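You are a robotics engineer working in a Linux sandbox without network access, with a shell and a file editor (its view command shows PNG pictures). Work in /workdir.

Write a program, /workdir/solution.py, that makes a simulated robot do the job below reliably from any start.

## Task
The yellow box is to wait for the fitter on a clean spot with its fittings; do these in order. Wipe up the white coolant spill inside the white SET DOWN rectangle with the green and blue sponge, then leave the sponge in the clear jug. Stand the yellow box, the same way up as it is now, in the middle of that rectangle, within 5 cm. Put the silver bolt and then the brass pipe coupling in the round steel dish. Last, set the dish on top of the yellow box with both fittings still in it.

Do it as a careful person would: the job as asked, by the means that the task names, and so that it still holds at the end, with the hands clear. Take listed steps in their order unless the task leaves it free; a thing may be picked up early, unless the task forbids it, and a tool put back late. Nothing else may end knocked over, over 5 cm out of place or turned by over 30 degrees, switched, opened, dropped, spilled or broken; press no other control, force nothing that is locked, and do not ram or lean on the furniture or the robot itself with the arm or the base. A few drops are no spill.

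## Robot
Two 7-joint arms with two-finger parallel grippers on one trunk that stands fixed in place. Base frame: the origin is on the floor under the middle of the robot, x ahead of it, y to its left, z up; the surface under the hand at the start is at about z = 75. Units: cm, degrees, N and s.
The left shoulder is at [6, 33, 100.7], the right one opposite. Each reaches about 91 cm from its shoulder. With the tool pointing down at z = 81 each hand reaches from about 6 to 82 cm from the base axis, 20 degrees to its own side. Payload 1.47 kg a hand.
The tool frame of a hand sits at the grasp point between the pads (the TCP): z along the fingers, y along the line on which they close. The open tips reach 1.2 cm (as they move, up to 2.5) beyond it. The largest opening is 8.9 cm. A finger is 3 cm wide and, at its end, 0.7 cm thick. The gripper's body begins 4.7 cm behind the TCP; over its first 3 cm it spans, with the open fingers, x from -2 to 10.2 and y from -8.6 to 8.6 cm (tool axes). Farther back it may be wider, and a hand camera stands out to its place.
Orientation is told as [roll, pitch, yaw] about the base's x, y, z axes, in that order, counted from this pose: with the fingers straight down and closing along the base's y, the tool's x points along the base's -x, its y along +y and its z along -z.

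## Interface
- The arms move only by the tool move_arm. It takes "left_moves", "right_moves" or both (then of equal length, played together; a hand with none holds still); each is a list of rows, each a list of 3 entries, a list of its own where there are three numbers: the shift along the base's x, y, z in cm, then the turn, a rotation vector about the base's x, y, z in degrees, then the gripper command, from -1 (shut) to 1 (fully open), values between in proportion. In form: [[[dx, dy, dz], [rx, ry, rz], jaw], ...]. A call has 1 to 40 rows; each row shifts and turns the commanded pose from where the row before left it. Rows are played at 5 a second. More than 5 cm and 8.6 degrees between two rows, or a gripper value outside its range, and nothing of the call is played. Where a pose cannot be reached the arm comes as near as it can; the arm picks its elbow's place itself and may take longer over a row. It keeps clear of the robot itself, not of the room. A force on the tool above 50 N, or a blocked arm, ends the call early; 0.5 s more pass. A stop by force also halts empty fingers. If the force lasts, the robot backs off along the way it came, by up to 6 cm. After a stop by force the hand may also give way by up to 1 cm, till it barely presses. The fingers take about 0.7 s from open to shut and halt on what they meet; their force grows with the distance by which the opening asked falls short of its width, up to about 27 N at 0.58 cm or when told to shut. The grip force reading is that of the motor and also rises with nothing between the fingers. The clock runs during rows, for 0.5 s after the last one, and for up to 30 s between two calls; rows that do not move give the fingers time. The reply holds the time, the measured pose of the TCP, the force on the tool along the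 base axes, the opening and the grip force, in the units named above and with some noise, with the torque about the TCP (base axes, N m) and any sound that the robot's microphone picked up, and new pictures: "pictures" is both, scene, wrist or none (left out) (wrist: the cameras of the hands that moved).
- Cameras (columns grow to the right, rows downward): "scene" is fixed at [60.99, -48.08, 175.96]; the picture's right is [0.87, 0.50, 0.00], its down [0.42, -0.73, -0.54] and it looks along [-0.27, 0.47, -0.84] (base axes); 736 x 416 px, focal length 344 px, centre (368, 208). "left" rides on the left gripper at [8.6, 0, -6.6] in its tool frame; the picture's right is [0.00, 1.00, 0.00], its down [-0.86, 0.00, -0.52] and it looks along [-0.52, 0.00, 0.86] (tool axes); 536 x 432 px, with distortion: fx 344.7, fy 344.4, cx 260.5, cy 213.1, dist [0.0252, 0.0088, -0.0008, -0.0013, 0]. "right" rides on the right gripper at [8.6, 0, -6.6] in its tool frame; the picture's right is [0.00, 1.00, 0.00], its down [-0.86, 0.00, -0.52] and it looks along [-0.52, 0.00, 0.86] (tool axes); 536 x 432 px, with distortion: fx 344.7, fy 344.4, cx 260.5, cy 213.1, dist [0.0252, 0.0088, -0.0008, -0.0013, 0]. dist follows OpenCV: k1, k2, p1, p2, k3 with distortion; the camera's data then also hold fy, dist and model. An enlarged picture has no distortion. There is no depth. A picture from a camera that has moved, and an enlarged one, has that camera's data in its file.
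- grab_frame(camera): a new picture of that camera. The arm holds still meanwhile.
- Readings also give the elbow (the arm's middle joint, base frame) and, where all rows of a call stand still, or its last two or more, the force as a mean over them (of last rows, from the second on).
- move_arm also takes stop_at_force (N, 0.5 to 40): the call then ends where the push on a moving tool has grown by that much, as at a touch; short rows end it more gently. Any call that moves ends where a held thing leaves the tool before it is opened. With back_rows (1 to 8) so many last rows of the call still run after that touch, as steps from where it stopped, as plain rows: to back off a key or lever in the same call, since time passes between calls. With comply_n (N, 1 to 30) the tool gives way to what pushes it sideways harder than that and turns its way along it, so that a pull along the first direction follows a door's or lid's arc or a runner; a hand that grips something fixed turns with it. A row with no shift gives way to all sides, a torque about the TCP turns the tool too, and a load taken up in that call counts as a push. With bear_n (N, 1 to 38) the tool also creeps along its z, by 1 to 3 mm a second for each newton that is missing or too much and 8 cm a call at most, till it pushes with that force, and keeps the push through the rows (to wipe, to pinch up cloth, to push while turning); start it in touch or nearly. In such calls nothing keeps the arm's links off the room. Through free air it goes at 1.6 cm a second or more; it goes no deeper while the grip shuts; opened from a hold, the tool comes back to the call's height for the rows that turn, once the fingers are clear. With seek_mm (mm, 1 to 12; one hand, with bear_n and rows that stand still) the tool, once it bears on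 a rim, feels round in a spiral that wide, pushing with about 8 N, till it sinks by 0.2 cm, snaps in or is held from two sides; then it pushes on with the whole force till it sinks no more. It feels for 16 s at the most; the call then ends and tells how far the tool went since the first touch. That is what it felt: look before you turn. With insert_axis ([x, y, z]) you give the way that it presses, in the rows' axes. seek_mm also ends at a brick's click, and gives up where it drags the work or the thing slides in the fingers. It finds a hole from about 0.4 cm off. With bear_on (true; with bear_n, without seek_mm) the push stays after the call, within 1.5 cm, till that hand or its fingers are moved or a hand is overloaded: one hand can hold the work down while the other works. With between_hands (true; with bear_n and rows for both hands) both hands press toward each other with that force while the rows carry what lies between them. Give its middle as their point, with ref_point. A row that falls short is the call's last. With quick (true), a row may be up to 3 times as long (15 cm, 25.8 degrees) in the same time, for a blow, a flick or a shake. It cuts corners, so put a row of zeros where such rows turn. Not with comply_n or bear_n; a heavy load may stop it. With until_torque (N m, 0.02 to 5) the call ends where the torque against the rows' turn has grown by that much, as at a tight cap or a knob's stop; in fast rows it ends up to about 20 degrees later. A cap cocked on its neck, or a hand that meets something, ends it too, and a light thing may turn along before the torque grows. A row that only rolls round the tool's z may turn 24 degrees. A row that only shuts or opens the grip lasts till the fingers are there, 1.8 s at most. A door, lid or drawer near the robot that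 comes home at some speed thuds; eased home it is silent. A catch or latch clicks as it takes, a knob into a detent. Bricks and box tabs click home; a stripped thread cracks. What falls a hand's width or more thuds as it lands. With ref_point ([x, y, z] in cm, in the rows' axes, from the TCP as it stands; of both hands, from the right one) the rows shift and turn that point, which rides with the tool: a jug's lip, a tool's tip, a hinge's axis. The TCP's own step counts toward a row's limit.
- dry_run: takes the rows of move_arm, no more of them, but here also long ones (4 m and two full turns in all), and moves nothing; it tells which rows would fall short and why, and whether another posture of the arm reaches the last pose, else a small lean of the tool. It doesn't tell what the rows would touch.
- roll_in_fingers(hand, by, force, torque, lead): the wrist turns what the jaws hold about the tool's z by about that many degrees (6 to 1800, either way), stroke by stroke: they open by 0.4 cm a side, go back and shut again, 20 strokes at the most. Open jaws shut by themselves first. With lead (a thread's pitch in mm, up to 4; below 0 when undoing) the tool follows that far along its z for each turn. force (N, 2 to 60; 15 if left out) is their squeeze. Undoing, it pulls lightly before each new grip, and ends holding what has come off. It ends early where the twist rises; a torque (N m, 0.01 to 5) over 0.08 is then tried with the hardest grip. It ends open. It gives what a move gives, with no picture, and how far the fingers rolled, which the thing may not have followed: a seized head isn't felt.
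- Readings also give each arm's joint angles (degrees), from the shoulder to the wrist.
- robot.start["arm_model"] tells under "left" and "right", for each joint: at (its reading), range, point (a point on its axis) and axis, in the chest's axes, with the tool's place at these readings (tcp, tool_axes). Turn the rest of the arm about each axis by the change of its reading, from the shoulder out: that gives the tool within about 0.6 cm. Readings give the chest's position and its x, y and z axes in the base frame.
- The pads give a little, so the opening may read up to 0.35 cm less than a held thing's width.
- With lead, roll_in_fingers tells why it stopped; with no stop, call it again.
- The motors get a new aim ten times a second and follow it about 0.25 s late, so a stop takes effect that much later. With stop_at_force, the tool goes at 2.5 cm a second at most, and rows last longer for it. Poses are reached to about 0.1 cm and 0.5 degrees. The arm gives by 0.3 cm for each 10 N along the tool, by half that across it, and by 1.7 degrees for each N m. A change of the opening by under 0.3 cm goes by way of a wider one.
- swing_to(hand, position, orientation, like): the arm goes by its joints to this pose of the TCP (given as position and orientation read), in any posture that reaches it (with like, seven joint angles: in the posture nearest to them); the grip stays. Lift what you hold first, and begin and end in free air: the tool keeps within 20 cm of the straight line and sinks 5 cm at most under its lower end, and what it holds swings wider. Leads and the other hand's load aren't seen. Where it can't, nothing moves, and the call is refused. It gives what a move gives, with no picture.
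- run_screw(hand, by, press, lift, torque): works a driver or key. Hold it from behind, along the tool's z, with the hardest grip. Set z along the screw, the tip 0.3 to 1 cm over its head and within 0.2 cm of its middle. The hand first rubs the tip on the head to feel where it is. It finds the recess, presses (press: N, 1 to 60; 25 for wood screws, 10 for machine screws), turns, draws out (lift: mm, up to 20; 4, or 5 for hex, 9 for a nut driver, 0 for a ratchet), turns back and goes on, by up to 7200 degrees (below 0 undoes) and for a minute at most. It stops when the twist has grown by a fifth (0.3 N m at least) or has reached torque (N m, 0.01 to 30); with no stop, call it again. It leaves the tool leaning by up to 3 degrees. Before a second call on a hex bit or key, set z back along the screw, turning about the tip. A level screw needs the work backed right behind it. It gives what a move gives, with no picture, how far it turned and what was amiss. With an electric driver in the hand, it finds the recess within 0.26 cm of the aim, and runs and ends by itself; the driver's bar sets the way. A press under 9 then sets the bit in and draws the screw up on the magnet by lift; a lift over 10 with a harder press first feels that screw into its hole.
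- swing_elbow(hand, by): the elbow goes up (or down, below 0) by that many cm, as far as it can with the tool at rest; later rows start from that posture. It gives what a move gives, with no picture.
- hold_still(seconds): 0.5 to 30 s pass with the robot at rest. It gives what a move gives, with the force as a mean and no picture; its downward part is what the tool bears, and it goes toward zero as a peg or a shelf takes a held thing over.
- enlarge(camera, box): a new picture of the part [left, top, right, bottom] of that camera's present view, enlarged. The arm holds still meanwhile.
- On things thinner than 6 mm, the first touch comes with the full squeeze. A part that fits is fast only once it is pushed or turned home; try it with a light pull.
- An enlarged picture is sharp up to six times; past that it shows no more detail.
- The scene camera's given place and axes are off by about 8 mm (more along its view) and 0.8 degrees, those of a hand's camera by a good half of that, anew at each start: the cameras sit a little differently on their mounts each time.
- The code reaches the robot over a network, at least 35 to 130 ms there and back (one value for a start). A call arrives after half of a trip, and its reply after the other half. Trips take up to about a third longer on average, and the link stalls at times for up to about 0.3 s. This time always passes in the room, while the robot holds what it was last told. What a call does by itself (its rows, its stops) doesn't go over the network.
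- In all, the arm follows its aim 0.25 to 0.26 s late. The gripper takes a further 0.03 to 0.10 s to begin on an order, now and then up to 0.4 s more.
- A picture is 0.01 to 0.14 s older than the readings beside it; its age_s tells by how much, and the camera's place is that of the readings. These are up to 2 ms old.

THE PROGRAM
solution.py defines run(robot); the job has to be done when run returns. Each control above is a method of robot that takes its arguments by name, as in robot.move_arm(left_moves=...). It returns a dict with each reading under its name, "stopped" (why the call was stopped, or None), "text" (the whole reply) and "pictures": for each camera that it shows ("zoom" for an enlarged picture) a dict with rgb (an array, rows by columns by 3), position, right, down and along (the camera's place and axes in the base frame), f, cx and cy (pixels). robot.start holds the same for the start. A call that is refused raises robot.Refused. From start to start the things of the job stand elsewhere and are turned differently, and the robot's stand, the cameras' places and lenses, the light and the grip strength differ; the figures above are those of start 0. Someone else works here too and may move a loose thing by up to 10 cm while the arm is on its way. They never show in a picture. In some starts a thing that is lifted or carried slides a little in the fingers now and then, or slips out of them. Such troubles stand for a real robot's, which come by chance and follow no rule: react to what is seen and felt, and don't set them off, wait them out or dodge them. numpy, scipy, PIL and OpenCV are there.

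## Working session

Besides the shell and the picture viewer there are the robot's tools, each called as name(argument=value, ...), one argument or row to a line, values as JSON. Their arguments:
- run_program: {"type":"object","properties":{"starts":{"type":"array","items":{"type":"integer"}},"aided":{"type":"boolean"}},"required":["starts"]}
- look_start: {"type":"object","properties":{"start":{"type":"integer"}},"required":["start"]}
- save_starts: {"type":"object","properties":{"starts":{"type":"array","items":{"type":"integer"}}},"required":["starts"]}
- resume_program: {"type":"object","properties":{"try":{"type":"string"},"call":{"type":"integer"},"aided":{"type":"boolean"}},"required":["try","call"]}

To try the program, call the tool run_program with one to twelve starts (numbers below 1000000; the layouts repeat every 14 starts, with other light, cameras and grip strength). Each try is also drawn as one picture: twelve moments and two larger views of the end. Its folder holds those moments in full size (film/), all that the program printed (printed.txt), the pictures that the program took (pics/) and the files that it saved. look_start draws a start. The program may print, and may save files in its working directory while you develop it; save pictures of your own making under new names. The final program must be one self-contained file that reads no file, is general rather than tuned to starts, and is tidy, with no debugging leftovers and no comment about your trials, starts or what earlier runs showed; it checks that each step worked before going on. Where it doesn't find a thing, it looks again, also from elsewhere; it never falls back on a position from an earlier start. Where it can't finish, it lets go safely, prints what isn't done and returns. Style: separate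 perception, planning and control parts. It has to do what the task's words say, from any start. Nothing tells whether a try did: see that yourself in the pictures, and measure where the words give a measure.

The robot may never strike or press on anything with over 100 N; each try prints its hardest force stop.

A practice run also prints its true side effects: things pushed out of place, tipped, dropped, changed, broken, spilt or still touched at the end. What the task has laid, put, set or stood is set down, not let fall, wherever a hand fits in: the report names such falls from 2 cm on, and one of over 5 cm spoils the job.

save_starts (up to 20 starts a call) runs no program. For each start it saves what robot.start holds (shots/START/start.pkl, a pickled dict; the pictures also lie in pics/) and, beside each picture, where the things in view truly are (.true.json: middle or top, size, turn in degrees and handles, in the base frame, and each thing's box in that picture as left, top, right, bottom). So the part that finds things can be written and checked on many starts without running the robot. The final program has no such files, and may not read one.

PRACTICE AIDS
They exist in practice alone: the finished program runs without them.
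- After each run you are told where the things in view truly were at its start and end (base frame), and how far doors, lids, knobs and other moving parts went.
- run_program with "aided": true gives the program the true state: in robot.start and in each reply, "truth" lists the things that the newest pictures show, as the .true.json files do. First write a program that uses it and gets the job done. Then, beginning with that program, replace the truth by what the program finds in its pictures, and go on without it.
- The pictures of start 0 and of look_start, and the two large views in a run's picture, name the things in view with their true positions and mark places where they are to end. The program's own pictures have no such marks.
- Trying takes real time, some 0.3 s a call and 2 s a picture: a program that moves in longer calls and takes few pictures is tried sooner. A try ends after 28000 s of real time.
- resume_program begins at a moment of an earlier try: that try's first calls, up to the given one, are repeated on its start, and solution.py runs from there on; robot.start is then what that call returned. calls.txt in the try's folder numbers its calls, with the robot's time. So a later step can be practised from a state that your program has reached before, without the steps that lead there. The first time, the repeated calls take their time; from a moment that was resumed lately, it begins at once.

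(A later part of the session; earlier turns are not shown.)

```bash
cd /workdir && cat src/00_head.py src/10_geometry.py src/20_views.py src/21_area.py
```

```text
"""Clean the SET DOWN area, stand the yellow box on it and put the dish with its fittings on top.

The parts are, in order: the things' dimensions, geometry, perception, planning, control and the job.
Lengths are in cm, forces in N and angles in degrees, in the robot's base frame unless told otherwise.
"""
import itertools
from dataclasses import dataclass, replace
from functools import cached_property

import cv2
import numpy as np
from scipy import ndimage, optimize
from scipy.spatial.transform import Rotation

# ======================================================================================================
# Dimensions
# ======================================================================================================

BENCH_Z = 75.0
AREA_SIZE = (21.6, 42.0)                    # outside of the SET DOWN tape
TAPE_WIDTH = 0.8
LABEL = ((-9.1, -7.2), (-5.9, 7.2))         # corners of the lettered label, from the middle of the area

# Length, width and height. The box is open at its own -x; the jug's handle is at its own +x.
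SIZE = {"sponge": (9.6, 6.6, 3.2), "box": (15.6, 25.0, 21.6), "jug": (12.0, 12.0, 14.5), "dish": (15.0, 15.0, 4.2),
        "bolt": (5.8, 1.2, 1.4), "coupling": (5.2, 2.9, 2.7)}
FITTINGS = ("bolt", "coupling")
RINGS = {"jug": ((4.15, 0.0), (4.95, 0.0), (5.9, 14.5)), "dish": ((6.3, 1.2), (7.5, 4.0))}     # radius and height
JUG_HANDLE = ((5.5, -1.2, 3.0), (10.3, 1.2, 13.2))
JUG_SPOUT = ((-7.2, -1.5, 11.0), (-5.0, 1.5, 14.5))
JUG_EDGES = (((6.3, -1.2), (9.5, -1.2), 13.0), ((6.3, 1.2), (9.5, 1.2), 13.0), ((9.8, -0.9), (9.8, 0.9), 12.6),
             ((-7.0, -0.8), (-4.6, -3.8), 14.5), ((-7.0, 0.8), (-4.6, 3.8), 14.5))      # two ends and the height
DISH_WALL_SLOPE = 20.0
DISH_FLOOR = 1.4                            # its height above the foot
BOX_LIP_X = -6.3                            # free edge of the top sheet
BOX_MASS_X = 2.2                            # centre of mass

# The bench and its fixed equipment, as (low corner, high corner) from the middle of the SET DOWN area.
WORKTOP = ((-35.5, -75.0), (10.6, 35.0))
EQUIPMENT = {
    "fixtures": ((12.3, -60.0, 0.0), (45.0, 24.0, 11.0)),
    "control box": ((-5.0, 24.5, 0.0), (35.0, 38.0, 10.5)),
    "left fence": ((-42.0, 43.0, -75.0), (60.0, 80.0, 150.0)),
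    "right fence": ((-42.0, -120.0, -75.0), (60.0, -82.0, 150.0)),
    "machine": ((30.0, -110.0, 0.0), (90.0, 80.0, 150.0)),
}

HANDS = ("left", "right")
FULL_GAP = 8.88


class Setback(Exception):
    """A step didn't work out; it is worth looking again and repeating it."""


class GiveUp(Exception):
    """A step can't be done."""


# ======================================================================================================
# Geometry
# ======================================================================================================

UP = np.array([0.0, 0.0, 1.0])
FINGERS_DOWN = np.diag([-1.0, 1.0, -1.0])
SPHERE_POINTS = np.array([np.array(way) / np.linalg.norm(way) for way in itertools.product((-1, 0, 1), repeat=3)
                          if any(way)])


def turn(axis, angle):
    """Rotation matrix about one of the axes "x", "y" and "z"."""
    c, s = np.cos(np.radians(angle)), np.sin(np.radians(angle))
    return np.array({"x": [[1, 0, 0], [0, c, -s], [0, s, c]],
                     "y": [[c, 0, s], [0, 1, 0], [-s, 0, c]],
                     "z": [[c, -s, 0], [s, c, 0], [0, 0, 1]]}[axis], float)


def direction(heading):
    """Level unit vector."""
    return turn("z", heading)[:, 0]


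def heading_of(vector):
    return float(np.degrees(np.arctan2(vector[1], vector[0])))


def wrap(angle, period=360.0):
    return (angle + period / 2) % period - period / 2


def level_distance(a, b):
    return float(np.hypot(a[0] - b[0], a[1] - b[1]))


def tool_axes(heading, pitch=0.0, roll=0.0):
    """Tool pointing down with its camera looking along the heading; pitch raises the camera's side."""
    return turn("z", heading) @ FINGERS_DOWN @ turn("y", pitch) @ turn("x", roll)


@dataclass(frozen=True, eq=False)
class Pose:
    p: np.ndarray
    R: np.ndarray

    @staticmethod
    def upright(point, yaw=0.0):
        return Pose(np.array(point, float), turn("z", yaw))

    @property
    def yaw(self):
        return heading_of(self.R[:, 0])

    def __matmul__(self, other):
        return Pose(self.p + self.R @ other.p, self.R @ other.R)

    def inverse(self):
        return Pose(-self.R.T @ self.p, self.R.T)

    def to_world(self, points):
        return np.asarray(points, float) @ self.R.T + self.p

    def to_local(self, points):
        return (np.asarray(points, float) - self.p) @ self.R

    def shifted(self, shift):
        return Pose(self.p + shift, self.R)

    def raised(self, height):
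        return self.shifted(height * UP)

    def at_height(self, z):
        return self.raised(z - self.p[2])

    def backed(self, distance):
        """This tool pose, drawn back along the fingers."""
        return self.shifted(-distance * self.R[:, 2])


def leg(start, goal, step=4.5, turn_step=8.0):
    """Evenly spaced poses after start, up to goal: the fingers swing by the shortest arc and roll about themselves."""
    normal = np.cross(start.R[:, 2], goal.R[:, 2])
    sine = np.linalg.norm(normal)
    swing = normal * np.arctan2(sine, start.R[:, 2] @ goal.R[:, 2]) / max(sine, 1e-9)
    roll = heading_of(((Rotation.from_rotvec(swing).as_matrix() @ start.R).T @ goal.R)[:, 0])
    count = max(np.linalg.norm(goal.p - start.p) / step,
                np.hypot(np.degrees(np.linalg.norm(swing)), roll) / turn_step)
    count = int(np.ceil(count - 1e-3))
    if count == 0:
        return []
    parts = np.arange(1, count + 1) / count
    swings = Rotation.from_rotvec(parts[:, None] * swing).as_matrix()
    return [Pose(start.p + part * (goal.p - start.p), swung @ start.R @ turn("z", part * roll))
            for part, swung in zip(parts, swings)]


def polyline(corners, step=4.5):
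    """Poses along straight legs through the corners, without the first."""
    return [pose for a, b in zip(corners, corners[1:]) for pose in leg(a, b, step)]


def corners_between(low, high):
    return np.array(list(itertools.product(*zip(low, high))), float)


def standing(size):
    """The low and the high corner of a cuboid that stands on its own origin."""
    return np.array(size) * (-0.5, -0.5, 0.0), np.array(size) * (0.5, 0.5, 1.0)


def circle_points(radius, height, count=20):
    return np.array([radius * direction(angle) + height * UP for angle in np.arange(count) * 360.0 / count])


@dataclass(frozen=True, eq=False)
class Block:
    """A cuboid between two corners in the frame of a pose."""
    pose: Pose
    low: tuple
    high: tuple

    def distance(self, points):
        local = self.pose.to_local(points)
        out = np.maximum(self.low - local, local - self.high)
        return np.linalg.norm(np.maximum(out, 0.0), axis=-1) + np.minimum(out.max(axis=-1), 0.0)

    def hull(self, margin=0.0):
        return self.pose.to_world(corners_between(np.subtract(self.low, margin), np.add(self.high, margin)))

    def surface(self):
        sides = [np.linspace(a, b, int((b - a) / 3.0) + 2) for a, b in zip(self.low, self.high)]
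        points = np.array(list(itertools.product(*sides)))
        return self.pose.to_world(points[np.any((points == self.low) | (points == self.high), axis=1)])


@dataclass(frozen=True, eq=False)
class Drum:
    """An upright cylinder."""
    foot: np.ndarray
    radius: float
    height: float

    def distance(self, points):
        offset = points - self.foot
        side, top = np.hypot(offset[..., 0], offset[..., 1]) - self.radius, offset[..., 2] - self.height
        return np.hypot(np.maximum(side, 0.0), np.maximum(top, 0.0)) + np.minimum(np.maximum(side, top), 0.0)

    def hull(self, margin=0.0):
        return self.foot + np.vstack([circle_points(self.radius + margin, z) for z in (0.0, self.height + margin)])

    def surface(self):
        return np.vstack([self.hull(), self.foot + circle_points(self.radius / 2, 0.0)])


@dataclass(frozen=True, eq=False)
class Balls:
    """A body made of balls (x, y, z, radius)."""
    balls: np.ndarray

    def distance(self, points):
        apart = np.linalg.norm(points[..., None, :] - self.balls[:, :3], axis=-1)
        return (apart - self.balls[:, 3]).min(axis=-1)


def place_balls(pose, balls):
    return np.column_stack([pose.to_world(balls[:, :3]), balls[:, 3]])


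def clearance(balls, bodies):
    """The narrowest gap between the balls (..., n, 4) and the bodies."""
    return np.min([(body.distance(balls[..., :3]) - balls[..., 3]).min(axis=-1) for body in bodies], axis=0)


# ======================================================================================================
# Perception: pictures and their top-down maps
# ======================================================================================================

NO_CORRECTION = Pose(np.zeros(3), np.eye(3))


@dataclass(frozen=True, eq=False)
class View:
    """An undistorted picture. Its camera's axes are right, down and along; seen is where the robot isn't."""
    hand: str
    rgb: np.ndarray
    lens: np.ndarray
    camera: Pose
    seen: np.ndarray

    @staticmethod
    def of(hand, picture, correction=NO_CORRECTION):
        lens = np.array([[picture["f"], 0.0, picture["cx"]], [0.0, picture.get("fy", picture["f"]), picture["cy"]],
                         [0.0, 0.0, 1.0]])
        size, distortion = picture["rgb"].shape[1::-1], np.array(picture.get("dist", np.zeros(5)))
        source = cv2.initUndistortRectifyMap(lens, distortion, None, lens, size, cv2.CV_32FC2)[0]
        rgb = look_up(picture["rgb"].astype(np.float32), source)
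        seen = np.all((source > 2) & (source < np.array(size) - 3), axis=2).astype(np.uint8)
        axes = Rotation.from_matrix(np.column_stack([picture[axis] for axis in ("right", "down", "along")]))
        return View(hand, rgb, lens, Pose(np.array(picture["position"], float), axes.as_matrix()) @ correction, seen)

    def corrected(self, correction):
        return replace(self, camera=self.camera @ correction)

    def without(self, bodies):
        """This view, blind to what lies in line with the convex bodies, which are given as points."""
        seen = self.seen.copy()
        for points in bodies:
            depth = self.camera.to_local(points)[:, 2:] - 1.0
            front = depth[:, 0] > 0
            if front.any():
                part = depth[front, None] / (depth[front, None] - depth[~front])
                cut = points[front, None] + part * (points[~front] - points[front, None])
                pixels = self.project(np.vstack([points[front], cut.reshape(-1, 3)]))
                cv2.fillConvexPoly(seen, cv2.convexHull(pixels.astype(np.int32)), 0)
        return replace(self, seen=seen)

    def without_balls(self, balls):
        apart = np.linalg.norm(balls[:, :3] - self.camera.p, axis=1) > balls[:, 3] + 2.0
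        return self.without([ball[:3] + (ball[3] + 0.6) * SPHERE_POINTS for ball in balls[apart]])

    def project(self, points):
        pixels = self.camera.to_local(points) @ self.lens.T
        return pixels[..., :2] / np.maximum(pixels[..., 2:], 0.1)

    def on_plane(self, pixels, z):
        """The points at that height which the pixels show."""
        rays = np.insert(np.asarray(pixels, float), 2, 1.0, axis=-1) @ np.linalg.inv(self.lens).T @ self.camera.R.T
        return self.camera.p + rays * (z - self.camera.p[2]) / np.minimum(rays[..., 2:], -1e-3)

    def sample(self, image, points):
        """The image's values at a 2D array of points, and whether these are seen."""
        pixels = self.project(points).astype(np.float32)
        return look_up(image, pixels), cv2.remap(self.seen, pixels, None, cv2.INTER_NEAREST) > 0

    @cached_property
    def light(self):
        """Logarithm of the brightness, so that differences are contrasts."""
        return np.log(self.rgb.mean(axis=2) + 12.0)

    @cached_property
    def tints(self):
        """Logarithms of green over red and of blue over red, both zero on the grey that fills most of the picture."""
        red, green, blue = np.log(cv2.GaussianBlur(self.rgb, (0, 0), 0.8) + 12.0).transpose(2, 0, 1)
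        green, blue = green - red, blue - red
        grey = (self.seen > 0) & (np.abs(green) < 0.2) & (np.abs(blue) < 0.35)
        return tuple(tint - (np.median(tint[grey]) if grey.any() else 0.0) for tint in (green, blue))


@dataclass(frozen=True, eq=False)
class Chart:
    """A level grid round a pose; its columns go along the pose's x, its rows along y."""
    pose: Pose
    size: tuple
    cell: float

    @cached_property
    def local(self):
        xs, ys = (self.cell * np.arange(-n, n + 1) for n in np.ceil(np.array(self.size) / 2 / self.cell))
        return np.dstack([*np.meshgrid(xs, ys), np.zeros((len(ys), len(xs)))])

    def points(self, height=0.0):
        return self.pose.raised(height).to_world(self.local)

    def cells(self, length):
        """The odd number of cells that spans the length."""
        return 2 * int(round(length / self.cell / 2)) + 1

    def stencil(self, radius):
        """The x and y of a square of cells that reaches as far as the radius."""
        steps = self.cell * np.arange(-np.ceil(radius / self.cell), np.ceil(radius / self.cell) + 1)
        return np.meshgrid(steps, steps)

    def peak(self, scores):
        """The place of the highest score, to a part of a cell."""
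        row, column = np.unravel_index(np.argmax(scores), scores.shape)
        shift = np.zeros(3)
        lines = scores[row, max(column - 1, 0):column + 2], scores[max(row - 1, 0):row + 2, column]
        for axis, line in enumerate(lines):
            if len(line) == 3:
                shift[axis] = (line[2] - line[0]) / (2 * (2 * line[1] - line[0] - line[2]) + 1e-9)
        return self.pose.to_world(self.local[row, column] + self.cell * shift)


def look_up(image, pixels):
    return cv2.remap(image, pixels, None, cv2.INTER_LINEAR, borderMode=cv2.BORDER_REPLICATE)


def correlate(image, kernel):
    return cv2.filter2D(image.astype(np.float32), -1, kernel.astype(np.float32), borderType=cv2.BORDER_CONSTANT)


def mean_under(kernel, values, weights, least=0.5):
    """Weighted mean of the values under the kernel at each cell; it fades where little has any weight."""
    return correlate(values * weights, kernel) / np.maximum(correlate(weights, kernel), least * kernel.sum())


def brighter_than_around(image, cells):
    disc = cv2.getStructuringElement(cv2.MORPH_ELLIPSE, (cells, cells))
    return cv2.morphologyEx(image, cv2.MORPH_TOPHAT, disc)


# ======================================================================================================
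# Perception: the SET DOWN area, the cameras' true places and the spill
# ======================================================================================================

TAPE_HALF = (np.array(AREA_SIZE) - TAPE_WIDTH) / 2
TRACE_OF_SPILL = 1.0    # square cm


def find_area(views):
    """The rough pose of the tape rectangle, or None."""
    chart = Chart(Pose.upright((55.0, 0.0, BENCH_Z)), (110.0, 150.0), 0.4)
    lines = []
    for view in views:
        light, seen = view.sample(view.light, chart.points())
        lines.append(np.clip(brighter_than_around(light, chart.cells(2.5)) / 0.3, 0.0, 1.0) * seen)
    lines = np.max(lines, axis=0)
    x, y = chart.stencil(np.hypot(*TAPE_HALF) + 3.0)
    found = []
    for yaw in np.arange(-30.0, 31.0, 2.5):
        (c, s, _) = direction(yaw)
        off = np.abs(np.maximum(np.abs(c * x + s * y) - TAPE_HALF[0], np.abs(c * y - s * x) - TAPE_HALF[1]))
        on, beside = off < 0.4, (off > 1.3) & (off < 2.5)
        scores = correlate(lines, on / on.sum() - beside / beside.sum())
        found.append((scores.max(), Pose.upright(chart.peak(scores), yaw)))
    score, area = max(found, key=lambda pair: pair[0])
    return area if score > 0.4 else None


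def tape_pixels(view, area, reach):
    """Pixels on the tape's middle line, within reach of where it should be, and the outward normal at each."""
    across = np.arange(-reach - TAPE_WIDTH, reach + TAPE_WIDTH, 0.05)
    pixels, normals = [], []
    for axis, sign in itertools.product((0, 1), (-1.0, 1.0)):
        normal, tangent = sign * np.eye(3)[axis], np.eye(3)[1 - axis]
        along = np.arange(2.5 - TAPE_HALF[1 - axis], TAPE_HALF[1 - axis] - 2.4, 1.0)
        points = area.to_world(along[:, None, None] * tangent + (TAPE_HALF[axis] + across)[:, None] * normal)
        light, seen = view.sample(view.light, points)
        light = np.exp(light)
        middle, side = round(TAPE_WIDTH / 0.05), round(0.8 * TAPE_WIDTH / 0.05)
        ridge = ndimage.uniform_filter1d(light, middle + 1)
        flanks = np.maximum(np.roll(light, side, axis=1), np.roll(light, -side, axis=1))
        for row in np.flatnonzero(seen.all(axis=1)):
            top = side + np.argmax(ridge[row, side:-side] / flanks[row, side:-side])
            profile = light[row, top - side:top + side + 1]
            if ridge[row, top] > 1.3 * flanks[row, top] and abs(np.log(profile[0] / profile[-1])) < 0.2:
                weights = np.maximum(profile - (profile.max() + 2 * flanks[row, top]) / 3, 0.0)
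                pixels.append(view.project(weights @ points[row, top - side:top + side + 1] / weights.sum()))
                normals.append(normal)
    return np.reshape(pixels, (-1, 2)), np.reshape(normals, (-1, 3))


def fit_area(views, area):
    """The area's exact pose, and for each hand how its camera really sits, from the tape in all views."""
    def unpack(values):
        corrections = {hand: Pose(part[:3], Rotation.from_rotvec(part[3:], degrees=True).as_matrix())
                       for hand, part in zip(HANDS, values[3:].reshape(2, 6))}
        return Pose.upright((*values[:2], BENCH_Z), values[2]), corrections

    def misfit(values, marks, scale):
        pose, corrections = unpack(values)
        errors = [values[3:] * 0.4]
        for view, (pixels, normals) in zip(views, marks):
            points = pose.to_local(view.corrected(corrections[view.hand]).on_plane(pixels, BENCH_Z))
            off = (points * normals).sum(axis=1) - np.abs(normals[:, :2]) @ TAPE_HALF
            errors.append(scale * np.arcsinh(off / scale))      # stray marks count for little
        return np.concatenate(errors)

    values = np.concatenate([area.p[:2], [area.yaw], np.zeros(12)])
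    for reach, scale in ((3.5, 0.3), (1.5, 0.15), (0.6, 0.1)):
        pose, corrections = unpack(values)
        marks = [tape_pixels(view.corrected(corrections[view.hand]), pose, reach) for view in views]
        values = optimize.least_squares(misfit, values, args=(marks, scale)).x
    return unpack(values)


def area_markings(area, margin=0.35):
    """The tape's four sides and the label, each as the corners of a flat body."""
    x, y = TAPE_HALF
    spans = [((-x, -y), (x, -y)), ((-x, y), (x, y)), ((-x, -y), (-x, y)), ((x, -y), (x, y))]
    spans = [(np.subtract(low, TAPE_WIDTH / 2), np.add(high, TAPE_WIDTH / 2)) for low, high in spans] + [LABEL]
    return [area.to_world(corners_between((*np.subtract(low, margin), 0.0), (*np.add(high, margin), 0.0)))
            for low, high in spans]


def find_spill(views, area):
    """Points of the area that are white in all of two or more views which see them; none for a mere trace."""
    chart = Chart(area, tuple(2 * TAPE_HALF), 0.2)
    white, count = np.ones(chart.local.shape[:2], bool), 0
    for view in views:
        light, seen = view.without(area_markings(area, 0.25)).sample(view.light, chart.points())
        if seen.mean() > 0.55:
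            light = np.where(seen, light, np.median(light[seen]))
            stands_out = np.minimum(brighter_than_around(light, chart.cells(14.0)), light - np.median(light[seen]))
            white, count = white & ((stands_out > 0.35) | ~seen), count + seen
    white = cv2.morphologyEx((white & (count >= 2)).astype(np.uint8), cv2.MORPH_OPEN, np.ones((3, 3), np.uint8)) > 0
    return chart.points()[white & (white.sum() * chart.cell ** 2 > TRACE_OF_SPILL)]
```

```bash
cd /workdir && cat src/22_things.py src/23_scene.py
```

```text
# ======================================================================================================
# Perception: the things
# ======================================================================================================

def edge_field(view, chart, height):
    """How much of an edge there is at each cell, as the cosine and sine of twice its normal's angle."""
    light, seen = view.sample(view.light, chart.points(height))
    along_y, along_x = np.gradient(light, chart.cell)
    scale = seen / (along_x ** 2 + along_y ** 2 + 0.2 ** 2)
    return np.array([(along_x ** 2 - along_y ** 2) * scale, 2 * along_x * along_y * scale, seen])


def find_round(name, views, chart):
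    """The pose of the jug or the dish by its circular edges, and how well these match."""
    x, y = chart.stencil(SIZE[name][0] / 2 + 1.0)
    twice = 2 * np.arctan2(y, x)
    match = weight = 0.0
    for radius, height in RINGS[name]:
        band = np.exp(-0.5 * ((np.hypot(x, y) - radius) / 0.14) ** 2)
        band /= band.sum()
        cosine, sine, seen = sum(edge_field(view, chart, height) for view in views)
        match = match + correlate(cosine, band * np.cos(twice)) + correlate(sine, band * np.sin(twice))
        weight = weight + correlate(seen, band)
    scores = match / (np.maximum(weight, 0.8 * len(RINGS[name])) + 0.3)
    return Pose.upright(chart.peak(scores)), float(scores.max())


def turned_to_handle(jug, views):
    """The jug's pose, turned till the straight edges of its handle and spout match."""
    chart, yaws = Chart(Pose.upright(jug.p), (22.0, 22.0), 0.1), np.arange(0.0, 360.0, 2.0)
    spin, scores = np.exp(1j * np.radians(yaws))[:, None], 0.0
    for start, end, height in JUG_EDGES:
        start, end = complex(*start), complex(*end)
        cosine, sine, seen = ndimage.gaussian_filter(sum(edge_field(view, chart, height) for view in views), (0, 1, 1))
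        cells = spin * np.linspace(start, end, 30) / chart.cell + len(seen) // 2 * (1 + 1j)
        edges = ((cosine + 1j * sine) / (seen + 0.5))[np.rint(cells.imag).astype(int), np.rint(cells.real).astype(int)]
        match = -(edges / (spin * (end - start) / abs(end - start)) ** 2).real.mean(axis=1)
        scores = scores + np.sqrt(np.maximum(ndimage.gaussian_filter1d(match, 0.7, mode="wrap") + 0.05, 0.0))
    return Pose.upright(jug.p, yaws[np.argmax(scores)])


def colour_mask(name, view):
    green, blue = view.tints
    if name == "sponge":
        return green + 0.3 * blue > 0.24
    return (view.rgb[..., :2].min(axis=2) - view.rgb[..., 2] > 45) & (green - blue > 0.25)


def colour_patches(name, view, chart):
    """The patches of the thing's colour over the chart, the largest first: area, middle and pixels of true outline."""
    mask = (colour_mask(name, view) & (view.seen > 0)).astype(np.uint8)
    mask = cv2.morphologyEx(mask, cv2.MORPH_OPEN, np.ones((3, 3), np.uint8))
    inside = cv2.erode(view.seen, np.ones((7, 7), np.uint8))
    patches = []
    for contour in cv2.findContours(mask, cv2.RETR_EXTERNAL, cv2.CHAIN_APPROX_NONE)[0]:
        moments = cv2.moments(contour)
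        if moments["m00"] < 200:
            continue
        centroid = np.array([moments["m10"], moments["m01"]]) / moments["m00"]
        middle = view.on_plane(centroid, chart.pose.p[2] + SIZE[name][2] / 2)
        if np.all(np.abs(chart.pose.to_local(middle)[:2]) < np.array(chart.size) / 2):
            outline = contour[::3, 0]
            patches.append((moments["m00"] * (view.camera.to_local(middle)[2] / view.lens[0, 0]) ** 2, middle,
                            outline[inside[outline[:, 1], outline[:, 0]] > 0].astype(float)))
    return sorted(patches, key=lambda patch: -patch[0])


def colour_has_spread(name, before, after, body):
    """Whether the thing's colour shows beside its body where an earlier view had neither it nor glare."""
    near = after.without([body.hull(12.0)]).seen < after.without([body.hull(0.5)]).seen
    unknown = (before.seen == 0) | (before.rgb[..., :2].min(axis=2) > 225)
    was = cv2.dilate((colour_mask(name, before) | unknown).astype(np.uint8), np.ones((5, 5), np.uint8))
    fresh = (colour_mask(name, after) & near & (was == 0)).astype(np.uint8)
    return cv2.morphologyEx(fresh, cv2.MORPH_OPEN, np.ones((3, 3), np.uint8)).sum() > 80


def beyond_outline(view, body, pixels):
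    """How far, in cm at the body's distance, the pixels lie outside the outline of a convex body."""
    hull = view.project(body)
    hull = hull[cv2.convexHull(hull.astype(np.float32), returnPoints=False).ravel()]
    normals = (np.roll(hull, -1, axis=0) - hull)[:, ::-1] * (1.0, -1.0)
    normals /= np.linalg.norm(normals, axis=1, keepdims=True)
    outside = (pixels @ normals.T - (hull * normals).sum(axis=1)).max(axis=1)
    return outside * view.camera.to_local(body.mean(axis=0))[2] / view.lens[0, 0]


def box_parts():
    """The box as convex parts: its body, and the side walls that stand out at the open side."""
    x, y, z = np.array(SIZE["box"]) * (0.5, 0.5, 1.0)
    return [corners_between((BOX_LIP_X, -y, 0.0), (x, y, z)),
            *(corners_between((-x, side * y, 0.0), (x, side * (y - 0.2), z)) for side in (-1, 1))]


def find_cuboid(name, views, chart, size, near=None):
    """The pose of the sponge or the box by its coloured outline, and the share of that outline which fits."""
    patches = [(view, *patch) for view in views for patch in colour_patches(name, view, chart)[:1]]
    patches = [patch for patch in patches if patch[1] > 0.15 * size[0] * size[1] and len(patch[3]) > 20]
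    if not patches:
        return None, 0.0
    parts = box_parts() if name == "box" else [Block(NO_CORRECTION, *standing(size)).hull(-0.1)]

    def misfit(values, guess):
        pose = Pose.upright((*values[:2], chart.pose.p[2]), values[2])
        errors = [np.min([beyond_outline(view, pose.to_world(part), outline) for part in parts], axis=0)
                  for view, _, _, outline in patches]
        return np.concatenate([(values - guess) * (0.2, 0.2, 0.02), *errors])

    def fit(guess, loss, scale):
        return optimize.least_squares(misfit, guess, args=(np.array(guess),), loss=loss, f_scale=scale,
                                      x_scale=(1.0, 1.0, 10.0), max_nfev=30)

    middle = max(patches, key=lambda patch: patch[1])[2]
    guesses = [(*near.p[:2], near.yaw)] if near else [(*middle[:2], yaw) for yaw in (-60.0, 0.0, 60.0)]
    rough = min((fit(guess, "soft_l1", 0.3) for guess in guesses), key=lambda result: result.cost)
    exact = fit(rough.x, "cauchy", 0.15)
    pose = Pose.upright((*exact.x[:2], chart.pose.p[2]), wrap(exact.x[2], 180.0))
    return pose, float(np.mean(np.abs(exact.fun) < 0.4))


def find_fitting(name, views, chart, allowed):
    """The pose of the bolt (a bar of sharp detail) or the coupling (of brass) on the allowed cells, and the match."""
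    length, width, height = SIZE[name]
    detail = brass = weight = 0.0
    for view in views:
        points = chart.points(height / 2)
        light, seen = view.sample(view.light, points)
        seen = seen & allowed
        detail = detail + seen * np.clip(np.hypot(*np.gradient(light, chart.cell)) - 0.25, 0.0, 0.6) / 0.6
        brass = brass + seen * np.clip((-view.sample(view.tints[1], points)[0] - 0.15) / 0.2, 0.0, 1.0)
        weight = weight + seen
    detail, brass, weight = detail / np.maximum(weight, 1), brass / np.maximum(weight, 1), np.minimum(weight, 1)
    x, y = chart.stencil(length / 2 + 2.0)
    yaws, found = np.arange(0.0, 180.0, 10.0), []
    for yaw in yaws:
        along, across = x * direction(yaw)[0] + y * direction(yaw)[1], y * direction(yaw)[0] - x * direction(yaw)[1]
        off = np.maximum(np.abs(along) - length / 2, np.abs(across) - width / 2)
        on, beside = np.clip(0.5 - off / chart.cell, 0.0, 1.0), (off > 0.5) & (off < 1.5)
        if name == "bolt":
            halves = [mean_under(on * (side * across > 0.15), detail - brass, weight, 0.6) for side in (-1, 1)]
            scores = np.minimum(*halves) - mean_under(beside, detail, weight, 0.2)
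            scores -= 0.6 * mean_under(beside & (np.abs(across) < width), detail, weight, 0.2)
        else:
            scores = mean_under(on, brass, weight, 0.6) - 0.5 * mean_under(beside, brass, weight, 0.2)
            scores *= np.minimum(mean_under(on, detail, weight, 0.2) / 0.35, 1.0)
        found.append((scores.max(), chart.peak(scores)))
    best = int(np.argmax([score for score, _ in found]))
    before, score, after = (found[(best + step) % len(yaws)][0] for step in (-1, 0, 1))
    yaw = yaws[best] + 10.0 * (after - before) / (2 * (2 * score - before - after) + 1e-9)
    return Pose.upright(found[best][1], chart.pose.yaw + yaw), float(score)


# ======================================================================================================
# Perception: the whole scene
# ======================================================================================================

# The least match for each thing, in the order in which they are looked for.
SURE = {"box": 0.55, "sponge": 0.6, "dish": 0.33, "jug": 0.25, "coupling": 0.3, "bolt": 0.42}
SPONGE_SIZES = tuple(tuple(SIZE["sponge"][i] for i in order) for order in ((0, 1, 2), (0, 2, 1), (1, 2, 0)))
HOLDERS = {"sponge": "jug", "bolt": "dish", "coupling": "dish", "dish": "box"}


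@dataclass(frozen=True, eq=False)
class Thing:
    """A thing as it lies; stowed tells that it is in or on its holder."""
    name: str
    pose: Pose
    size: tuple
    stowed: bool = False

    @property
    def bodies(self):
        if self.name not in RINGS:
            return [Block(self.pose, *standing(self.size))]
        parts = (JUG_HANDLE, JUG_SPOUT) if self.name == "jug" else ()
        return [Drum(self.pose.p, self.size[0] / 2, self.size[2]), *(Block(self.pose, *part) for part in parts)]


@dataclass(frozen=True, eq=False)
class Scene:
    area: Pose
    things: dict

    def __getitem__(self, name):
        if name not in self.things:
            raise Setback(f"the {name} isn't to be seen")
        return self.things[name]

    def with_thing(self, thing):
        return replace(self, things={**self.things, thing.name: thing})

    @property
    def equipment(self):
        return [Block(self.area, *corners) for corners in EQUIPMENT.values()]

    def bodies(self, *but):
        """The bodies of the things, but for those named."""
        return [body for name, thing in self.things.items() if name not in but for body in thing.bodies]

    def contents(self, holder):
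        return [name for name, thing in self.things.items() if thing.stowed and HOLDERS[name] == holder]

    def on_worktop(self, points, margin):
        """Whether the points lie over the part of the bench that has no equipment."""
        local = self.area.to_local(points)[..., :2]
        within = np.all((local > np.add(WORKTOP[0], margin)) & (local < np.subtract(WORKTOP[1], margin)), axis=-1)
        return within & (Block(self.area, *EQUIPMENT["control box"]).distance(points) > margin + 2.0)

    def worktop_chart(self):
        low, high = np.array(WORKTOP)
        return Chart(self.area @ Pose.upright((*(low + high) / 2, 0.0)), tuple(high - low), 0.2)

    def hiding(self, views, *but):
        """The views, blind to the things, but for those named."""
        return [view.without([body.hull(0.6) for body in self.bodies(*but)]) for view in views]


def find_on_bench(name, views, scene, chart, near=None):
    """The best match for a thing that stands on the bench within the chart, as (match, thing)."""
    if name in ("box", "sponge"):
        if name == "sponge" and "box" in scene.things:
            views = [view.without([scene["box"].bodies[0].hull(0.3)]) for view in views]
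        sizes = [near.size] if near else SPONGE_SIZES if name == "sponge" else [SIZE[name]]
        fits = [(*find_cuboid(name, views, chart, size, near and near.pose), size) for size in sizes]
        pose, match, size = max(fits, key=lambda fit: fit[1] + 0.1 * (fit[2] == SIZE[name]))
        return match, Thing(name, pose, size)
    mates = [other for other, holder in HOLDERS.items() if holder == name] + [near and near.stowed and HOLDERS[name]]
    views = [view.without(area_markings(scene.area)) for view in scene.hiding(views, name, *mates)]
    if name in RINGS:
        pose, match = find_round(name, views, chart)
    else:
        pose, match = find_fitting(name, views, chart, scene.on_worktop(chart.points(), 0.4))
    return match, Thing(name, pose, SIZE[name])


def find_stowed(name, views, scene):
    """The best match for a thing in or on its holder, as (match, thing)."""
    holder = scene.things.get(HOLDERS.get(name))
    if holder is None or name == "sponge":
        return 0.0, None
    if name == "dish":
        pose, match = find_round(name, views, Chart(holder.pose.raised(holder.size[2]), (30.0, 36.0), 0.15))
    else:
        chart = Chart(holder.pose.raised(DISH_FLOOR), (16.0, 16.0), 0.12)
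        views = scene.hiding(views, name, "dish", *(["box"] if holder.stowed else []))
        pose, match = find_fitting(name, views, chart, np.linalg.norm(chart.local, axis=2) < 5.6)
    return match, Thing(name, pose, SIZE[name], True)


def share_in_jug(views, jug):
    """The share of the sponge's outline that lies within the jug's, in the worst of at least two views."""
    hull, chart, shares = jug.bodies[0].hull(), Chart(jug.pose, (40.0, 40.0), 1.0), []
    for view in views:
        outlines = [outline for _, _, outline in colour_patches("sponge", view, chart) if len(outline) > 10]
        if outlines:
            shares.append(max(np.mean(beyond_outline(view, hull, outline) < 0.3) for outline in outlines))
    shares = [share for share in shares if share > 0.1]
    return float(min(shares)) if len(shares) >= 2 else 0.0


def find_thing(name, views, scene, before):
    """The best of the matches that are sure enough, as (match, thing). Less will do where the thing was last put."""
    last = before.things.get(name)
    found = [(*find_on_bench(name, views, scene, scene.worktop_chart()), SURE[name]),
             (*find_stowed(name, views, scene), SURE[name] * (0.6 if last and last.stowed else 1.0))]
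    sure = [(match, thing) for match, thing, least in found if match > least]
    match, thing = max(sure, key=lambda pair: pair[0], default=(0.0, None))
    if name == "jug" and last and (thing is None or level_distance(thing.pose.p, last.pose.p) < 0.5):
        return match, last
    return match, thing


def sponge_is_in(jug, views, sponge, match, last):
    """Whether the sponge is in the jug, given its best match as a thing on the bench and how it was last known."""
    if sponge and sponge.bodies[0].distance(jug.pose.p) < 3.0:
        return True
    return match < 0.8 and ((last and last.stowed) or share_in_jug(views, jug) > 0.9)


def read_scene(views, before):
    """All things that the views show for sure. A jug that hasn't moved keeps the turn that it had before."""
    scene, matches = Scene(before.area, {}), {}
    for name in SURE:
        matches[name], thing = find_thing(name, views, scene, before)
        if thing is None:
            continue
        scene = scene.with_thing(thing)
        if name == "jug" and sponge_is_in(thing, views, scene.things.get("sponge"), matches["sponge"],
                                          before.things.get("sponge")):
            scene = scene.with_thing(Thing("sponge", thing.pose, (2.0, 2.0, SIZE["sponge"][0]), True))
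    return scene


def find_again(name, views, scene):
    """The thing midway between its last place and where the views show it, if these agree; else None."""
    last = scene[name]
    span = 60.0 if name == "sponge" else last.size[0] + 10.0
    match, thing = find_on_bench(name, views, scene, Chart(last.pose, (span, span), 0.12), last)
    if match < 0.5 * SURE[name] or level_distance(thing.pose.p, last.pose.p) > 1.2:
        return None
    turned = 0.0 if name in RINGS else wrap(thing.pose.yaw - last.pose.yaw, 180.0)
    midway = Pose.upright((thing.pose.p + last.pose.p) / 2, last.pose.yaw + turned / 2)
    return replace(last, pose=midway) if abs(turned) < 25.0 else None
```

```bash
cd /workdir && cat src/50_control.py src/51_lookout.py src/52_worker.py src/60_job.py
```

```text
# ======================================================================================================
# Control: one arm
# ======================================================================================================

STILL = ([0.0, 0.0, 0.0], [0.0, 0.0, 0.0])
MOST_ROWS = 40


class Arm:
    """One arm with its hand. The newest readings are shared by both arms."""

    def __init__(self, robot, readings, hand):
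        self.robot, self.readings, self.hand = robot, readings, hand
        chest = Pose(np.array(readings["chest position"], float), np.array(readings["chest axes"], float).T)
        self.model = ArmModel(robot.start["arm_model"][hand], chest)
        self.aim = self.pose
        self.asked_gap = FULL_GAP
        self.trail = []

    def read(self, name):
        return np.array(self.readings[f"{self.hand}_{name}"], float)

    @property
    def pose(self):
        turned = Rotation.from_euler("xyz", self.read("orientation"), degrees=True).as_matrix()
        return Pose(self.read("position"), turned @ FINGERS_DOWN)

    @property
    def gap(self):
        return float(self.read("finger_gap"))

    @property
    def course(self):
        """An empty course that starts where the arm is."""
        return Course(self.model, self.aim, self.read("joint angles"))

    @property
    def balls(self):
        hand = place_balls(self.pose, hand_balls(self.gap))
        return np.vstack([self.model.balls(self.read("joint angles"), np.empty((0, 4))), hand])

    def call(self, control, **arguments):
        """Works one of the robot's controls and notes the readings; tells why it stopped early, or None."""
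        try:
            reply = control(**arguments)
        except self.robot.Refused as refusal:
            raise Setback(f"the {self.hand} arm refused: {refusal}") from None
        self.readings.update({name: value for name, value in reply.items() if name != "pictures"})
        return reply["stopped"]

    def play(self, poses, rest_rows=0, **options):
        """Goes through the poses, and keeps them as its trail; tells why it stopped early, or None."""
        jaw = float(np.clip(2 * self.asked_gap / FULL_GAP - 1, -1.0, 1.0))
        for first in range(0, max(len(poses), rest_rows), MOST_ROWS):
            part = list(poses[first:first + MOST_ROWS])
            rows = [[(b.p - a.p).tolist(), Rotation.from_matrix(b.R @ a.R.T).as_rotvec(degrees=True).tolist(), jaw]
                    for a, b in zip([self.aim, *part], part)] or [[*STILL, jaw]] * rest_rows
            stopped = self.call(self.robot.move_arm, **{f"{self.hand}_moves": rows}, **options)
            goal = [self.aim, *part][-1]
            if not stopped and np.linalg.norm(self.pose.p - goal.p) > 1.5:
                stopped = "it fell short"
            if stopped:
                self.aim = self.pose
                self.trail += part[:np.argmin([np.linalg.norm(pose.p - self.aim.p) for pose in part or [goal]])]
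                return stopped
            self.aim = goal
            self.trail += part
        return None

    def go(self, poses, **options):
        stopped = self.play(poses, **options)
        if stopped:
            raise Setback(f"the {self.hand} arm stopped: {stopped}")

    def retreat(self, poses):
        """Goes through the poses, and after a stop once more through those that are left."""
        self.trail = []
        if self.play(poses):
            self.play(polyline([self.aim, *poses[len(self.trail):]]))

    def feel(self, goal, force):
        """Creeps to the goal, most slowly at the end, till something is touched; tells how far is left."""
        distance = np.linalg.norm(goal.p - self.aim.p)
        near = goal.shifted((self.aim.p - goal.p) * min(2.0 / distance, 1.0))
        self.play(leg(self.aim, near, 0.5) + leg(near, goal, 0.2), stop_at_force=force)
        return float(np.linalg.norm(goal.p - self.aim.p))

    def set_gap(self, gap):
        rows = 3 + int(abs(gap - self.gap) / 2.5)
        self.asked_gap = gap
        self.play([], rest_rows=rows)

    def weigh(self):
        self.call(self.robot.hold_still, seconds=0.8)
        return -float(self.read("force")[2])

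    def swing(self, goals):
        """Goes by its joints to the pose and the posture of each of the courses in turn."""
        for goal in goals:
            angles = Rotation.from_matrix(goal.pose.R @ FINGERS_DOWN.T).as_euler("xyz", degrees=True)
            stopped = self.call(self.robot.swing_to, hand=self.hand, position=goal.pose.p.tolist(),
                                orientation=angles.tolist(), like=goal.joints.tolist())
            self.aim = self.pose if stopped else goal.pose
            if stopped:
                raise Setback(f"the {self.hand} arm stopped: {stopped}")

    def park(self, bodies):
        """Swings to its rest, from a little higher up if the first swing fails."""
        rest = self.model.rest
        if np.linalg.norm(self.pose.p - rest.pose.p) < 1.5:
            return
        try:
            self.swing(self.course.swings_to(rest, bodies) or [rest])
        except Setback:
            self.play(leg(self.aim, self.aim.raised(5.0)))
            self.swing(self.course.swings_to(rest, bodies) or [rest])


# ======================================================================================================
# Control: looking
# ======================================================================================================

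# Where the TCP stands for a picture, from the middle of the area, with the tool's heading and pitch.
VIEWPOINTS = {"left": (((-20.0, 6.0, 44.0), 35.0, 18.0), ((-8.0, 10.0, 36.0), 180.0, 20.0)),
              "right": (((-20.0, -46.0, 44.0), -30.0, 18.0), ((-16.0, -26.0, 38.0), 180.0, 20.0))}
MORE_VIEWPOINTS = {"left": (((-24.0, 10.0, 36.0), 90.0, 20.0), ((-18.0, -6.0, 36.0), -120.0, 20.0)),
                   "right": (((-22.0, -52.0, 36.0), -120.0, 20.0), ((-22.0, -24.0, 36.0), 70.0, 20.0))}
STRAIGHT_AHEAD = Pose.upright((58.0, 10.0, BENCH_Z))


class Lookout:
    """Takes the cameras to where they see the bench, and reads the scene from their pictures."""

    def __init__(self, robot, arms):
        self.robot, self.arms = robot, arms
        self.models = {hand: arm.model for hand, arm in arms.items()}
        self.corrections = {}
        self.scene = self.overview = None
        self.missed = []        # the things that a fresh picture didn't show where they were expected

    def view_of(self, camera, picture):
        view = View.of(camera, picture, self.corrections.get(camera, NO_CORRECTION))
        return view.without_balls(np.vstack([arm.balls for arm in self.arms.values()]))

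    def view(self, camera):
        return self.view_of(camera, self.robot.grab_frame(camera=camera)["pictures"][camera])

    def tour(self, arm, poses, enough=None):
        """The views from those of the poses that the arm gets to; it ends at its rest."""
        views, bodies = [], Planner(self.models, arm.hand, self.scene).bodies()
        for pose in poses:
            joints = arm.model.posture(pose) if len(views) != enough else None
            swings = joints is not None and arm.course.swings_to(Course(arm.model, pose, joints), bodies)
            if swings:
                arm.swing(swings)
                views.append(self.view(arm.hand))
        arm.park(bodies)
        return views

    def round_of(self, viewpoints):
        views = []
        for hand, arm in self.arms.items():
            arm.park(Planner(self.models, hand, self.scene).bodies())
        for hand, arm in self.arms.items():
            views += self.tour(arm, [self.scene.area @ Pose(np.array(point), tool_axes(heading, pitch))
                                     for point, heading, pitch in viewpoints[hand]])
        return views

    def close_views(self, spot, count):
        """Views of the spot from near by, across each other: from above or, where that is out of reach, aslant."""
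        hand = nearest_first(self.models, spot.p)[0]
        headings = np.array([100.0, -160.0, 30.0, -90.0]) * (1.0 if hand == "left" else -1.0)
        outward = heading_of(spot.p - self.models[hand].shoulder)
        ways = [(heading, 5.0, 6.0, 22.0) for heading in headings]
        ways += [(outward + turned, -12.0, 10.0, 17.0) for turned in (45.0, -45.0, 0.0)]
        poses = [Pose(spot.p - back * direction(heading), tool_axes(heading, pitch))
                 .at_height(max(spot.p[2] + up, SWING_Z + 2.5)) for heading, pitch, back, up in ways]
        return self.tour(self.arms[hand], poses, count)

    def first_views(self):
        """Finds the area, and with its tape how the hand cameras sit; gives the views that this took."""
        area = find_area([self.view_of(*shown) for shown in self.robot.start["pictures"].items()])
        for _ in range(3):
            self.scene = Scene(area or STRAIGHT_AHEAD, {})
            views = self.round_of(VIEWPOINTS)
            area = find_area(views) or find_area([self.view("scene"), *self.round_of(MORE_VIEWPOINTS)])
            if area and level_distance(area.p, self.scene.area.p) < 6.0:
                area, self.corrections = fit_area(views, area)
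                self.scene = Scene(area, {})
                return [view.corrected(self.corrections[view.hand]) for view in views]
        raise GiveUp("the SET DOWN rectangle isn't to be seen")

    def survey(self):
        """The scene as it is now, and the views of it. What isn't seen at once is looked for from more places."""
        views = self.round_of(VIEWPOINTS) if self.corrections else self.first_views()
        scene = read_scene(views, self.scene)
        if len(scene.things) < len(SIZE):
            views += self.round_of(MORE_VIEWPOINTS)
            if "dish" in scene.things:
                views += self.close_views(scene["dish"].pose, 2)
            scene = read_scene(views, self.scene)
        jug = scene.things.get("jug")
        if jug and jug is not self.scene.things.get("jug"):
            self.scene = scene
            turned = turned_to_handle(jug.pose, views + self.close_views(jug.pose, 1))
            scene = scene.with_thing(replace(jug, pose=turned))
        self.scene, self.overview = scene, self.view("scene")
        return scene, views

    def expect(self, thing):
        self.scene = self.scene.with_thing(thing)

    def confirm(self, name, arm, load=()):
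        """The thing as a fresh picture shows it. The box is too big for the hand's camera, so the fixed one looks."""
        last = self.scene[name]
        if name == "box":
            moved = colour_has_spread(name, self.overview, self.view("scene").without(load), last.bodies[0])
            seen = None if moved else last
        else:
            seen = find_again(name, [self.view(arm.hand).without(load)], self.scene)
        if seen is None:
            self.missed.append(last)
            # Where the surveys keep finding it in the same place, they are believed.
            if sum(thing.name == name and level_distance(thing.pose.p, last.pose.p) < 1.0 for thing in self.missed) < 3:
                raise Setback(f"the {name} isn't where it was")
        return seen or last


# ======================================================================================================
# Control: carrying out an errand
# ======================================================================================================

# What the hand reads with the thing in it: least and most opening, least grip force, least weight.
HELD = {"sponge": (1.0, 8.0, 2.0, -np.inf), "box": (0.05, 1.5, 8.0, 5.0), "dish": (0.05, 1.5, 8.0, 1.0),
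        "bolt": (0.4, 6.2, 8.0, -np.inf), "coupling": (2.0, 5.6, 8.0, -np.inf)}
SHUT_GAP = 0.05


class Worker:
    """Takes a thing and puts it down as planned, checking each stage. The hand always ends empty and at rest."""

    def __init__(self, lookout, errand, reach):
        self.lookout, self.errand, self.reach = lookout, errand, reach
        self.arm, self.planner = lookout.arms[reach.hand], Planner(lookout.models, reach.hand, lookout.scene)
        self.thing, self.grasp = lookout.scene[errand.name], reach.grasp
        self.grip = self.grasp.pose.inverse() @ self.thing.pose
        self.stop = None        # the grasp or place that the hand is in

    def run(self):
        try:
            self.approach()
            if self.errand.drags:
                self.drag()
            else:
                self.carry()
        finally:
            self.withdraw()

    def approach(self):
        """Goes to the outside of the grasp, looks whether the thing is still there, and feels its way in."""
        arm = self.arm
        arm.swing(self.reach.swings)
        arm.go(self.reach.way_down.poses, stop_at_force=8.0)
        self.stop = replace(self.grasp, opening=FULL_GAP)
        seen = self.lookout.confirm(self.thing.name, arm)
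        self.stop = self.grasp = self.grasp.moved(seen.pose @ self.thing.pose.inverse())
        arm.set_gap(self.grasp.opening)
        arm.go(leg(arm.aim, self.grasp.outside))
        if arm.feel(self.grasp.pose, 5.0) > 0.6:
            raise Setback(f"the fingers met something on the way to the {self.thing.name}")
        if self.thing.name == "box":
            self.lookout.confirm("box", arm)

    def drag(self):
        arm, self.stop = self.arm, None
        if arm.feel(self.grasp.pose.raised(-2.5), 6.0) < 0.05:
            raise Setback(f"the fingers didn't find the top of the {self.thing.name}")
        self.grip = arm.aim.inverse() @ self.grasp.pose @ self.grip
        arm.go(self.delivery().across.poses)

    def carry(self):
        arm = self.arm
        arm.set_gap(self.grasp.squeeze)
        arm.trail = []
        try:
            arm.go(leg(arm.aim, self.grasp.pose.raised(self.grasp.lift), 1.0))
            self.stop = None
            self.check_hold()
            if self.errand.strokes:
                self.wipe()
            self.set_down(self.bring())
        except Setback:
            if self.holds():
                self.put_back()
            elif self.thing.name in ("box", "dish") and arm.gap > SHUT_GAP:
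                self.put_down()     # it has sagged, and would hang on a finger
            raise

    def holds(self):
        least, most, force, weight = HELD[self.thing.name]
        return self.arm.weigh() > weight and least <= self.arm.gap <= most and self.arm.read("grasp_force") > force

    def check_hold(self):
        if not self.holds():
            raise Setback(f"the {self.thing.name} isn't in the hand")

    def wipe(self):
        arm = self.arm
        strokes = self.planner.strokes(self.errand, arm.course, self.grip, arm.gap)
        if strokes is None:
            raise Setback("there is no room to wipe")
        above, wiped, _ = strokes
        arm.go(above.poses)
        if not 0.05 < arm.feel(wiped.poses[0].raised(-1.5), 5.0) < 3.0:
            raise Setback("the sponge didn't come down on the bench")
        arm.go(polyline([arm.aim, *(corner.at_height(arm.aim.p[2] - 0.1) for corner in wiped.poses[1:])], 1.5))
        arm.go(leg(arm.aim, arm.aim.raised(3.0)))
        self.check_hold()

    def delivery(self):
        delivery = self.planner.delivery(self.errand, self.arm.course, self.grip, self.arm.gap)
        if delivery is None:
            raise Setback(f"there is no way on with the {self.thing.name}")
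        return delivery

    def bring(self):
        """Carries the thing to just above its place, and looks whether its holder is still there; gives the place."""
        arm, holder, delivery = self.arm, self.errand.holder, self.delivery()
        arm.go(delivery.across.poses)
        self.check_hold()
        if not holder:
            return delivery.place
        load = [body.hull(0.8) for body in replace(self.thing, pose=arm.pose @ self.grip).bodies]
        seen = self.lookout.confirm(holder, arm, load)
        place = delivery.place.moved(Pose.upright(seen.pose.p - self.planner.scene[holder].pose.p))
        arm.go(leg(arm.aim, place.pose.raised(place.lift)))
        return place

    def set_down(self, place):
        """Lowers the thing till it rests, and lets go."""
        beyond = 1.2 if place.press else 0.0
        left = self.arm.feel(place.pose.raised(-beyond), place.press or 3.0)
        if left > beyond + 2.0 or (place.press and left < 0.05):
            raise Setback(f"the {self.thing.name} didn't come to rest where it should")
        self.let_go(place)
        if self.thing.name != "sponge":
            self.lookout.expect(replace(self.thing, stowed=self.errand.holder is not None))

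    def let_go(self, place):
        self.arm.set_gap(place.opening)
        self.stop = place.moved(Pose.upright(self.arm.aim.p - place.pose.p))
        self.thing = replace(self.thing, pose=self.arm.aim @ self.grip)

    def put_back(self):
        """Takes the thing back the way it came."""
        arm, lifted = self.arm, self.grasp.pose.p[2] + self.grasp.lift - 0.01
        way = list(itertools.dropwhile(lambda pose: pose.p[2] < lifted, arm.trail))
        arm.retreat(polyline([arm.aim, *way[::-1]]))
        self.put_down()

    def put_down(self):
        """Lowers the thing where it is, to the height that it was taken at, and lets go."""
        arm = self.arm
        arm.feel(arm.aim.at_height(self.grasp.pose.p[2] - 1.2), self.grasp.press)
        self.let_go(self.grasp.moved(arm.aim @ self.grasp.pose.inverse()))

    def withdraw(self):
        arm, name = self.arm, self.thing.name
        stop = self.stop or Stop(arm.aim, self.grasp.opening if arm.gap > SHUT_GAP else 0.0, arm.aim.backed(9.0))
        if arm.asked_gap < stop.opening:
            arm.set_gap(stop.opening)
        afterwards = self.planner.around(name) + self.thing.bodies
        if arm.aim.p[2] < SWING_Z - 1.0:
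            out = self.planner.way_out(arm.course, stop, self.planner.around(name, self.errand.holder), afterwards)
            straight_up = polyline([arm.aim, stop.outside, high_poses(arm.model, stop.outside)[0]])
            arm.retreat(out.poses if out else straight_up)
        if arm.asked_gap < FULL_GAP:
            arm.set_gap(FULL_GAP)
        arm.park(afterwards)


# ======================================================================================================
# The job
# ======================================================================================================

STEPS = {"spill": "the spill is not wiped up", "sponge": "the sponge is not in the jug",
         "box": "the box is not in the middle of the rectangle", "bolt": "the bolt is not in the dish",
         "coupling": "the coupling is not in the dish", "dish": "the dish is not on the box"}
MOST_TRIES = 9          # for each step
MOST_SETBACKS = 20
MOST_WIPES = 3
BOX_TOLERANCE = 3.5


class Job:
    """Looks at the bench, does the first step that isn't done, and looks again, until all are."""

    def __init__(self, robot):
        readings = dict(robot.start)
        self.lookout = Lookout(robot, {hand: Arm(robot, readings, hand) for hand in HANDS})
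        self.failed_grasps = []
        self.spill, self.wipes = (), 0
        self.undone = list(STEPS)

    def run(self):
        tries, setbacks = dict.fromkeys(STEPS, 0), 0
        while setbacks < MOST_SETBACKS:
            try:
                scene = self.take_stock()
                steps = [step for step in self.undone if step != "spill" or self.wipes < MOST_WIPES]
                if not steps or tries[steps[0]] == MOST_TRIES:
                    return
                tries[steps[0]] += 1
                self.work_on(steps[0], scene)
            except Setback as setback:
                setbacks += 1
                print(f"Setback: {setback}.")

    def take_stock(self):
        scene, views = self.lookout.survey()
        if not ("sponge" in scene.things and scene["sponge"].stowed):
            self.spill = self.look_for_spill(scene, views)
        self.undone = [step for step in STEPS if not self.is_done(step, scene)]
        return scene

    def look_for_spill(self, scene, views):
        """Points that span what is left of the spill. Before the first wipe, one that isn't seen may be anywhere."""
        spill = find_spill(scene.hiding(views), scene.area)
        if len(spill) or self.wipes:
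            return spill
        spill = find_spill(scene.hiding(self.lookout.close_views(scene.area, 3)), scene.area)
        return spill if len(spill) else scene.area.to_world(corners_between((-7.5, -12.0, 0.0), (7.5, 12.0, 0.0)))

    def is_done(self, step, scene):
        if step == "spill":
            return self.wipes > 0 and len(self.spill) == 0
        if step not in scene.things:
            return False
        if step == "box":
            return level_distance(scene["box"].pose.p, scene.area.p) < BOX_TOLERANCE
        return scene[step].stowed

    def errands_for(self, step, scene):
        """The errands that make room for the step, the one that does it, and those that help if it can't be done."""
        models = self.lookout.models
        loose = [scene[name] for name in FITTINGS if name in scene.things and not scene[name].stowed]
        clearing = [moving_aside(thing.name, models) for thing in loose
                    if lies_in(thing, kept_clear(scene, step == "box"), 1.5 if step == "box" else 0.0)]
        if step == "spill":
            return [*clearing, wiping(self.spill, models), dragging(models)]
        if step == "sponge":
            return [stowing(step), relaying(models), dragging(models)]
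        if step == "box":
            return [*clearing, STANDING_BOX]
        return [stowing(step), *([moving_aside(step, models)] if step in FITTINGS else [])]

    def work_on(self, step, scene):
        errands = self.errands_for(step, scene)
        plans = ((errand, plan_errand(errand, scene, self.lookout.models, self.failed_grasps)) for errand in errands)
        plan = roomiest((plan for plan in plans if plan[1]), lambda plan: plan[1].way_in.room, 1.0, most=len(errands))
        if plan is None:
            raise Setback(f"there is no way to take the {errands[0].name}")
        errand, reach = plan
        try:
            Worker(self.lookout, errand, reach).run()
        except Setback:
            self.failed_grasps.append(reach.grasp.pose)
            raise
        self.wipes += errand.strokes is not None


def run(robot):
    job = Job(robot)
    try:
        job.run()
    except GiveUp as trouble:
        print(f"Stopped: {trouble}.")
    print("Not done: " + "; ".join(STEPS[step] for step in job.undone) + "." if job.undone else "The job is done.")
```

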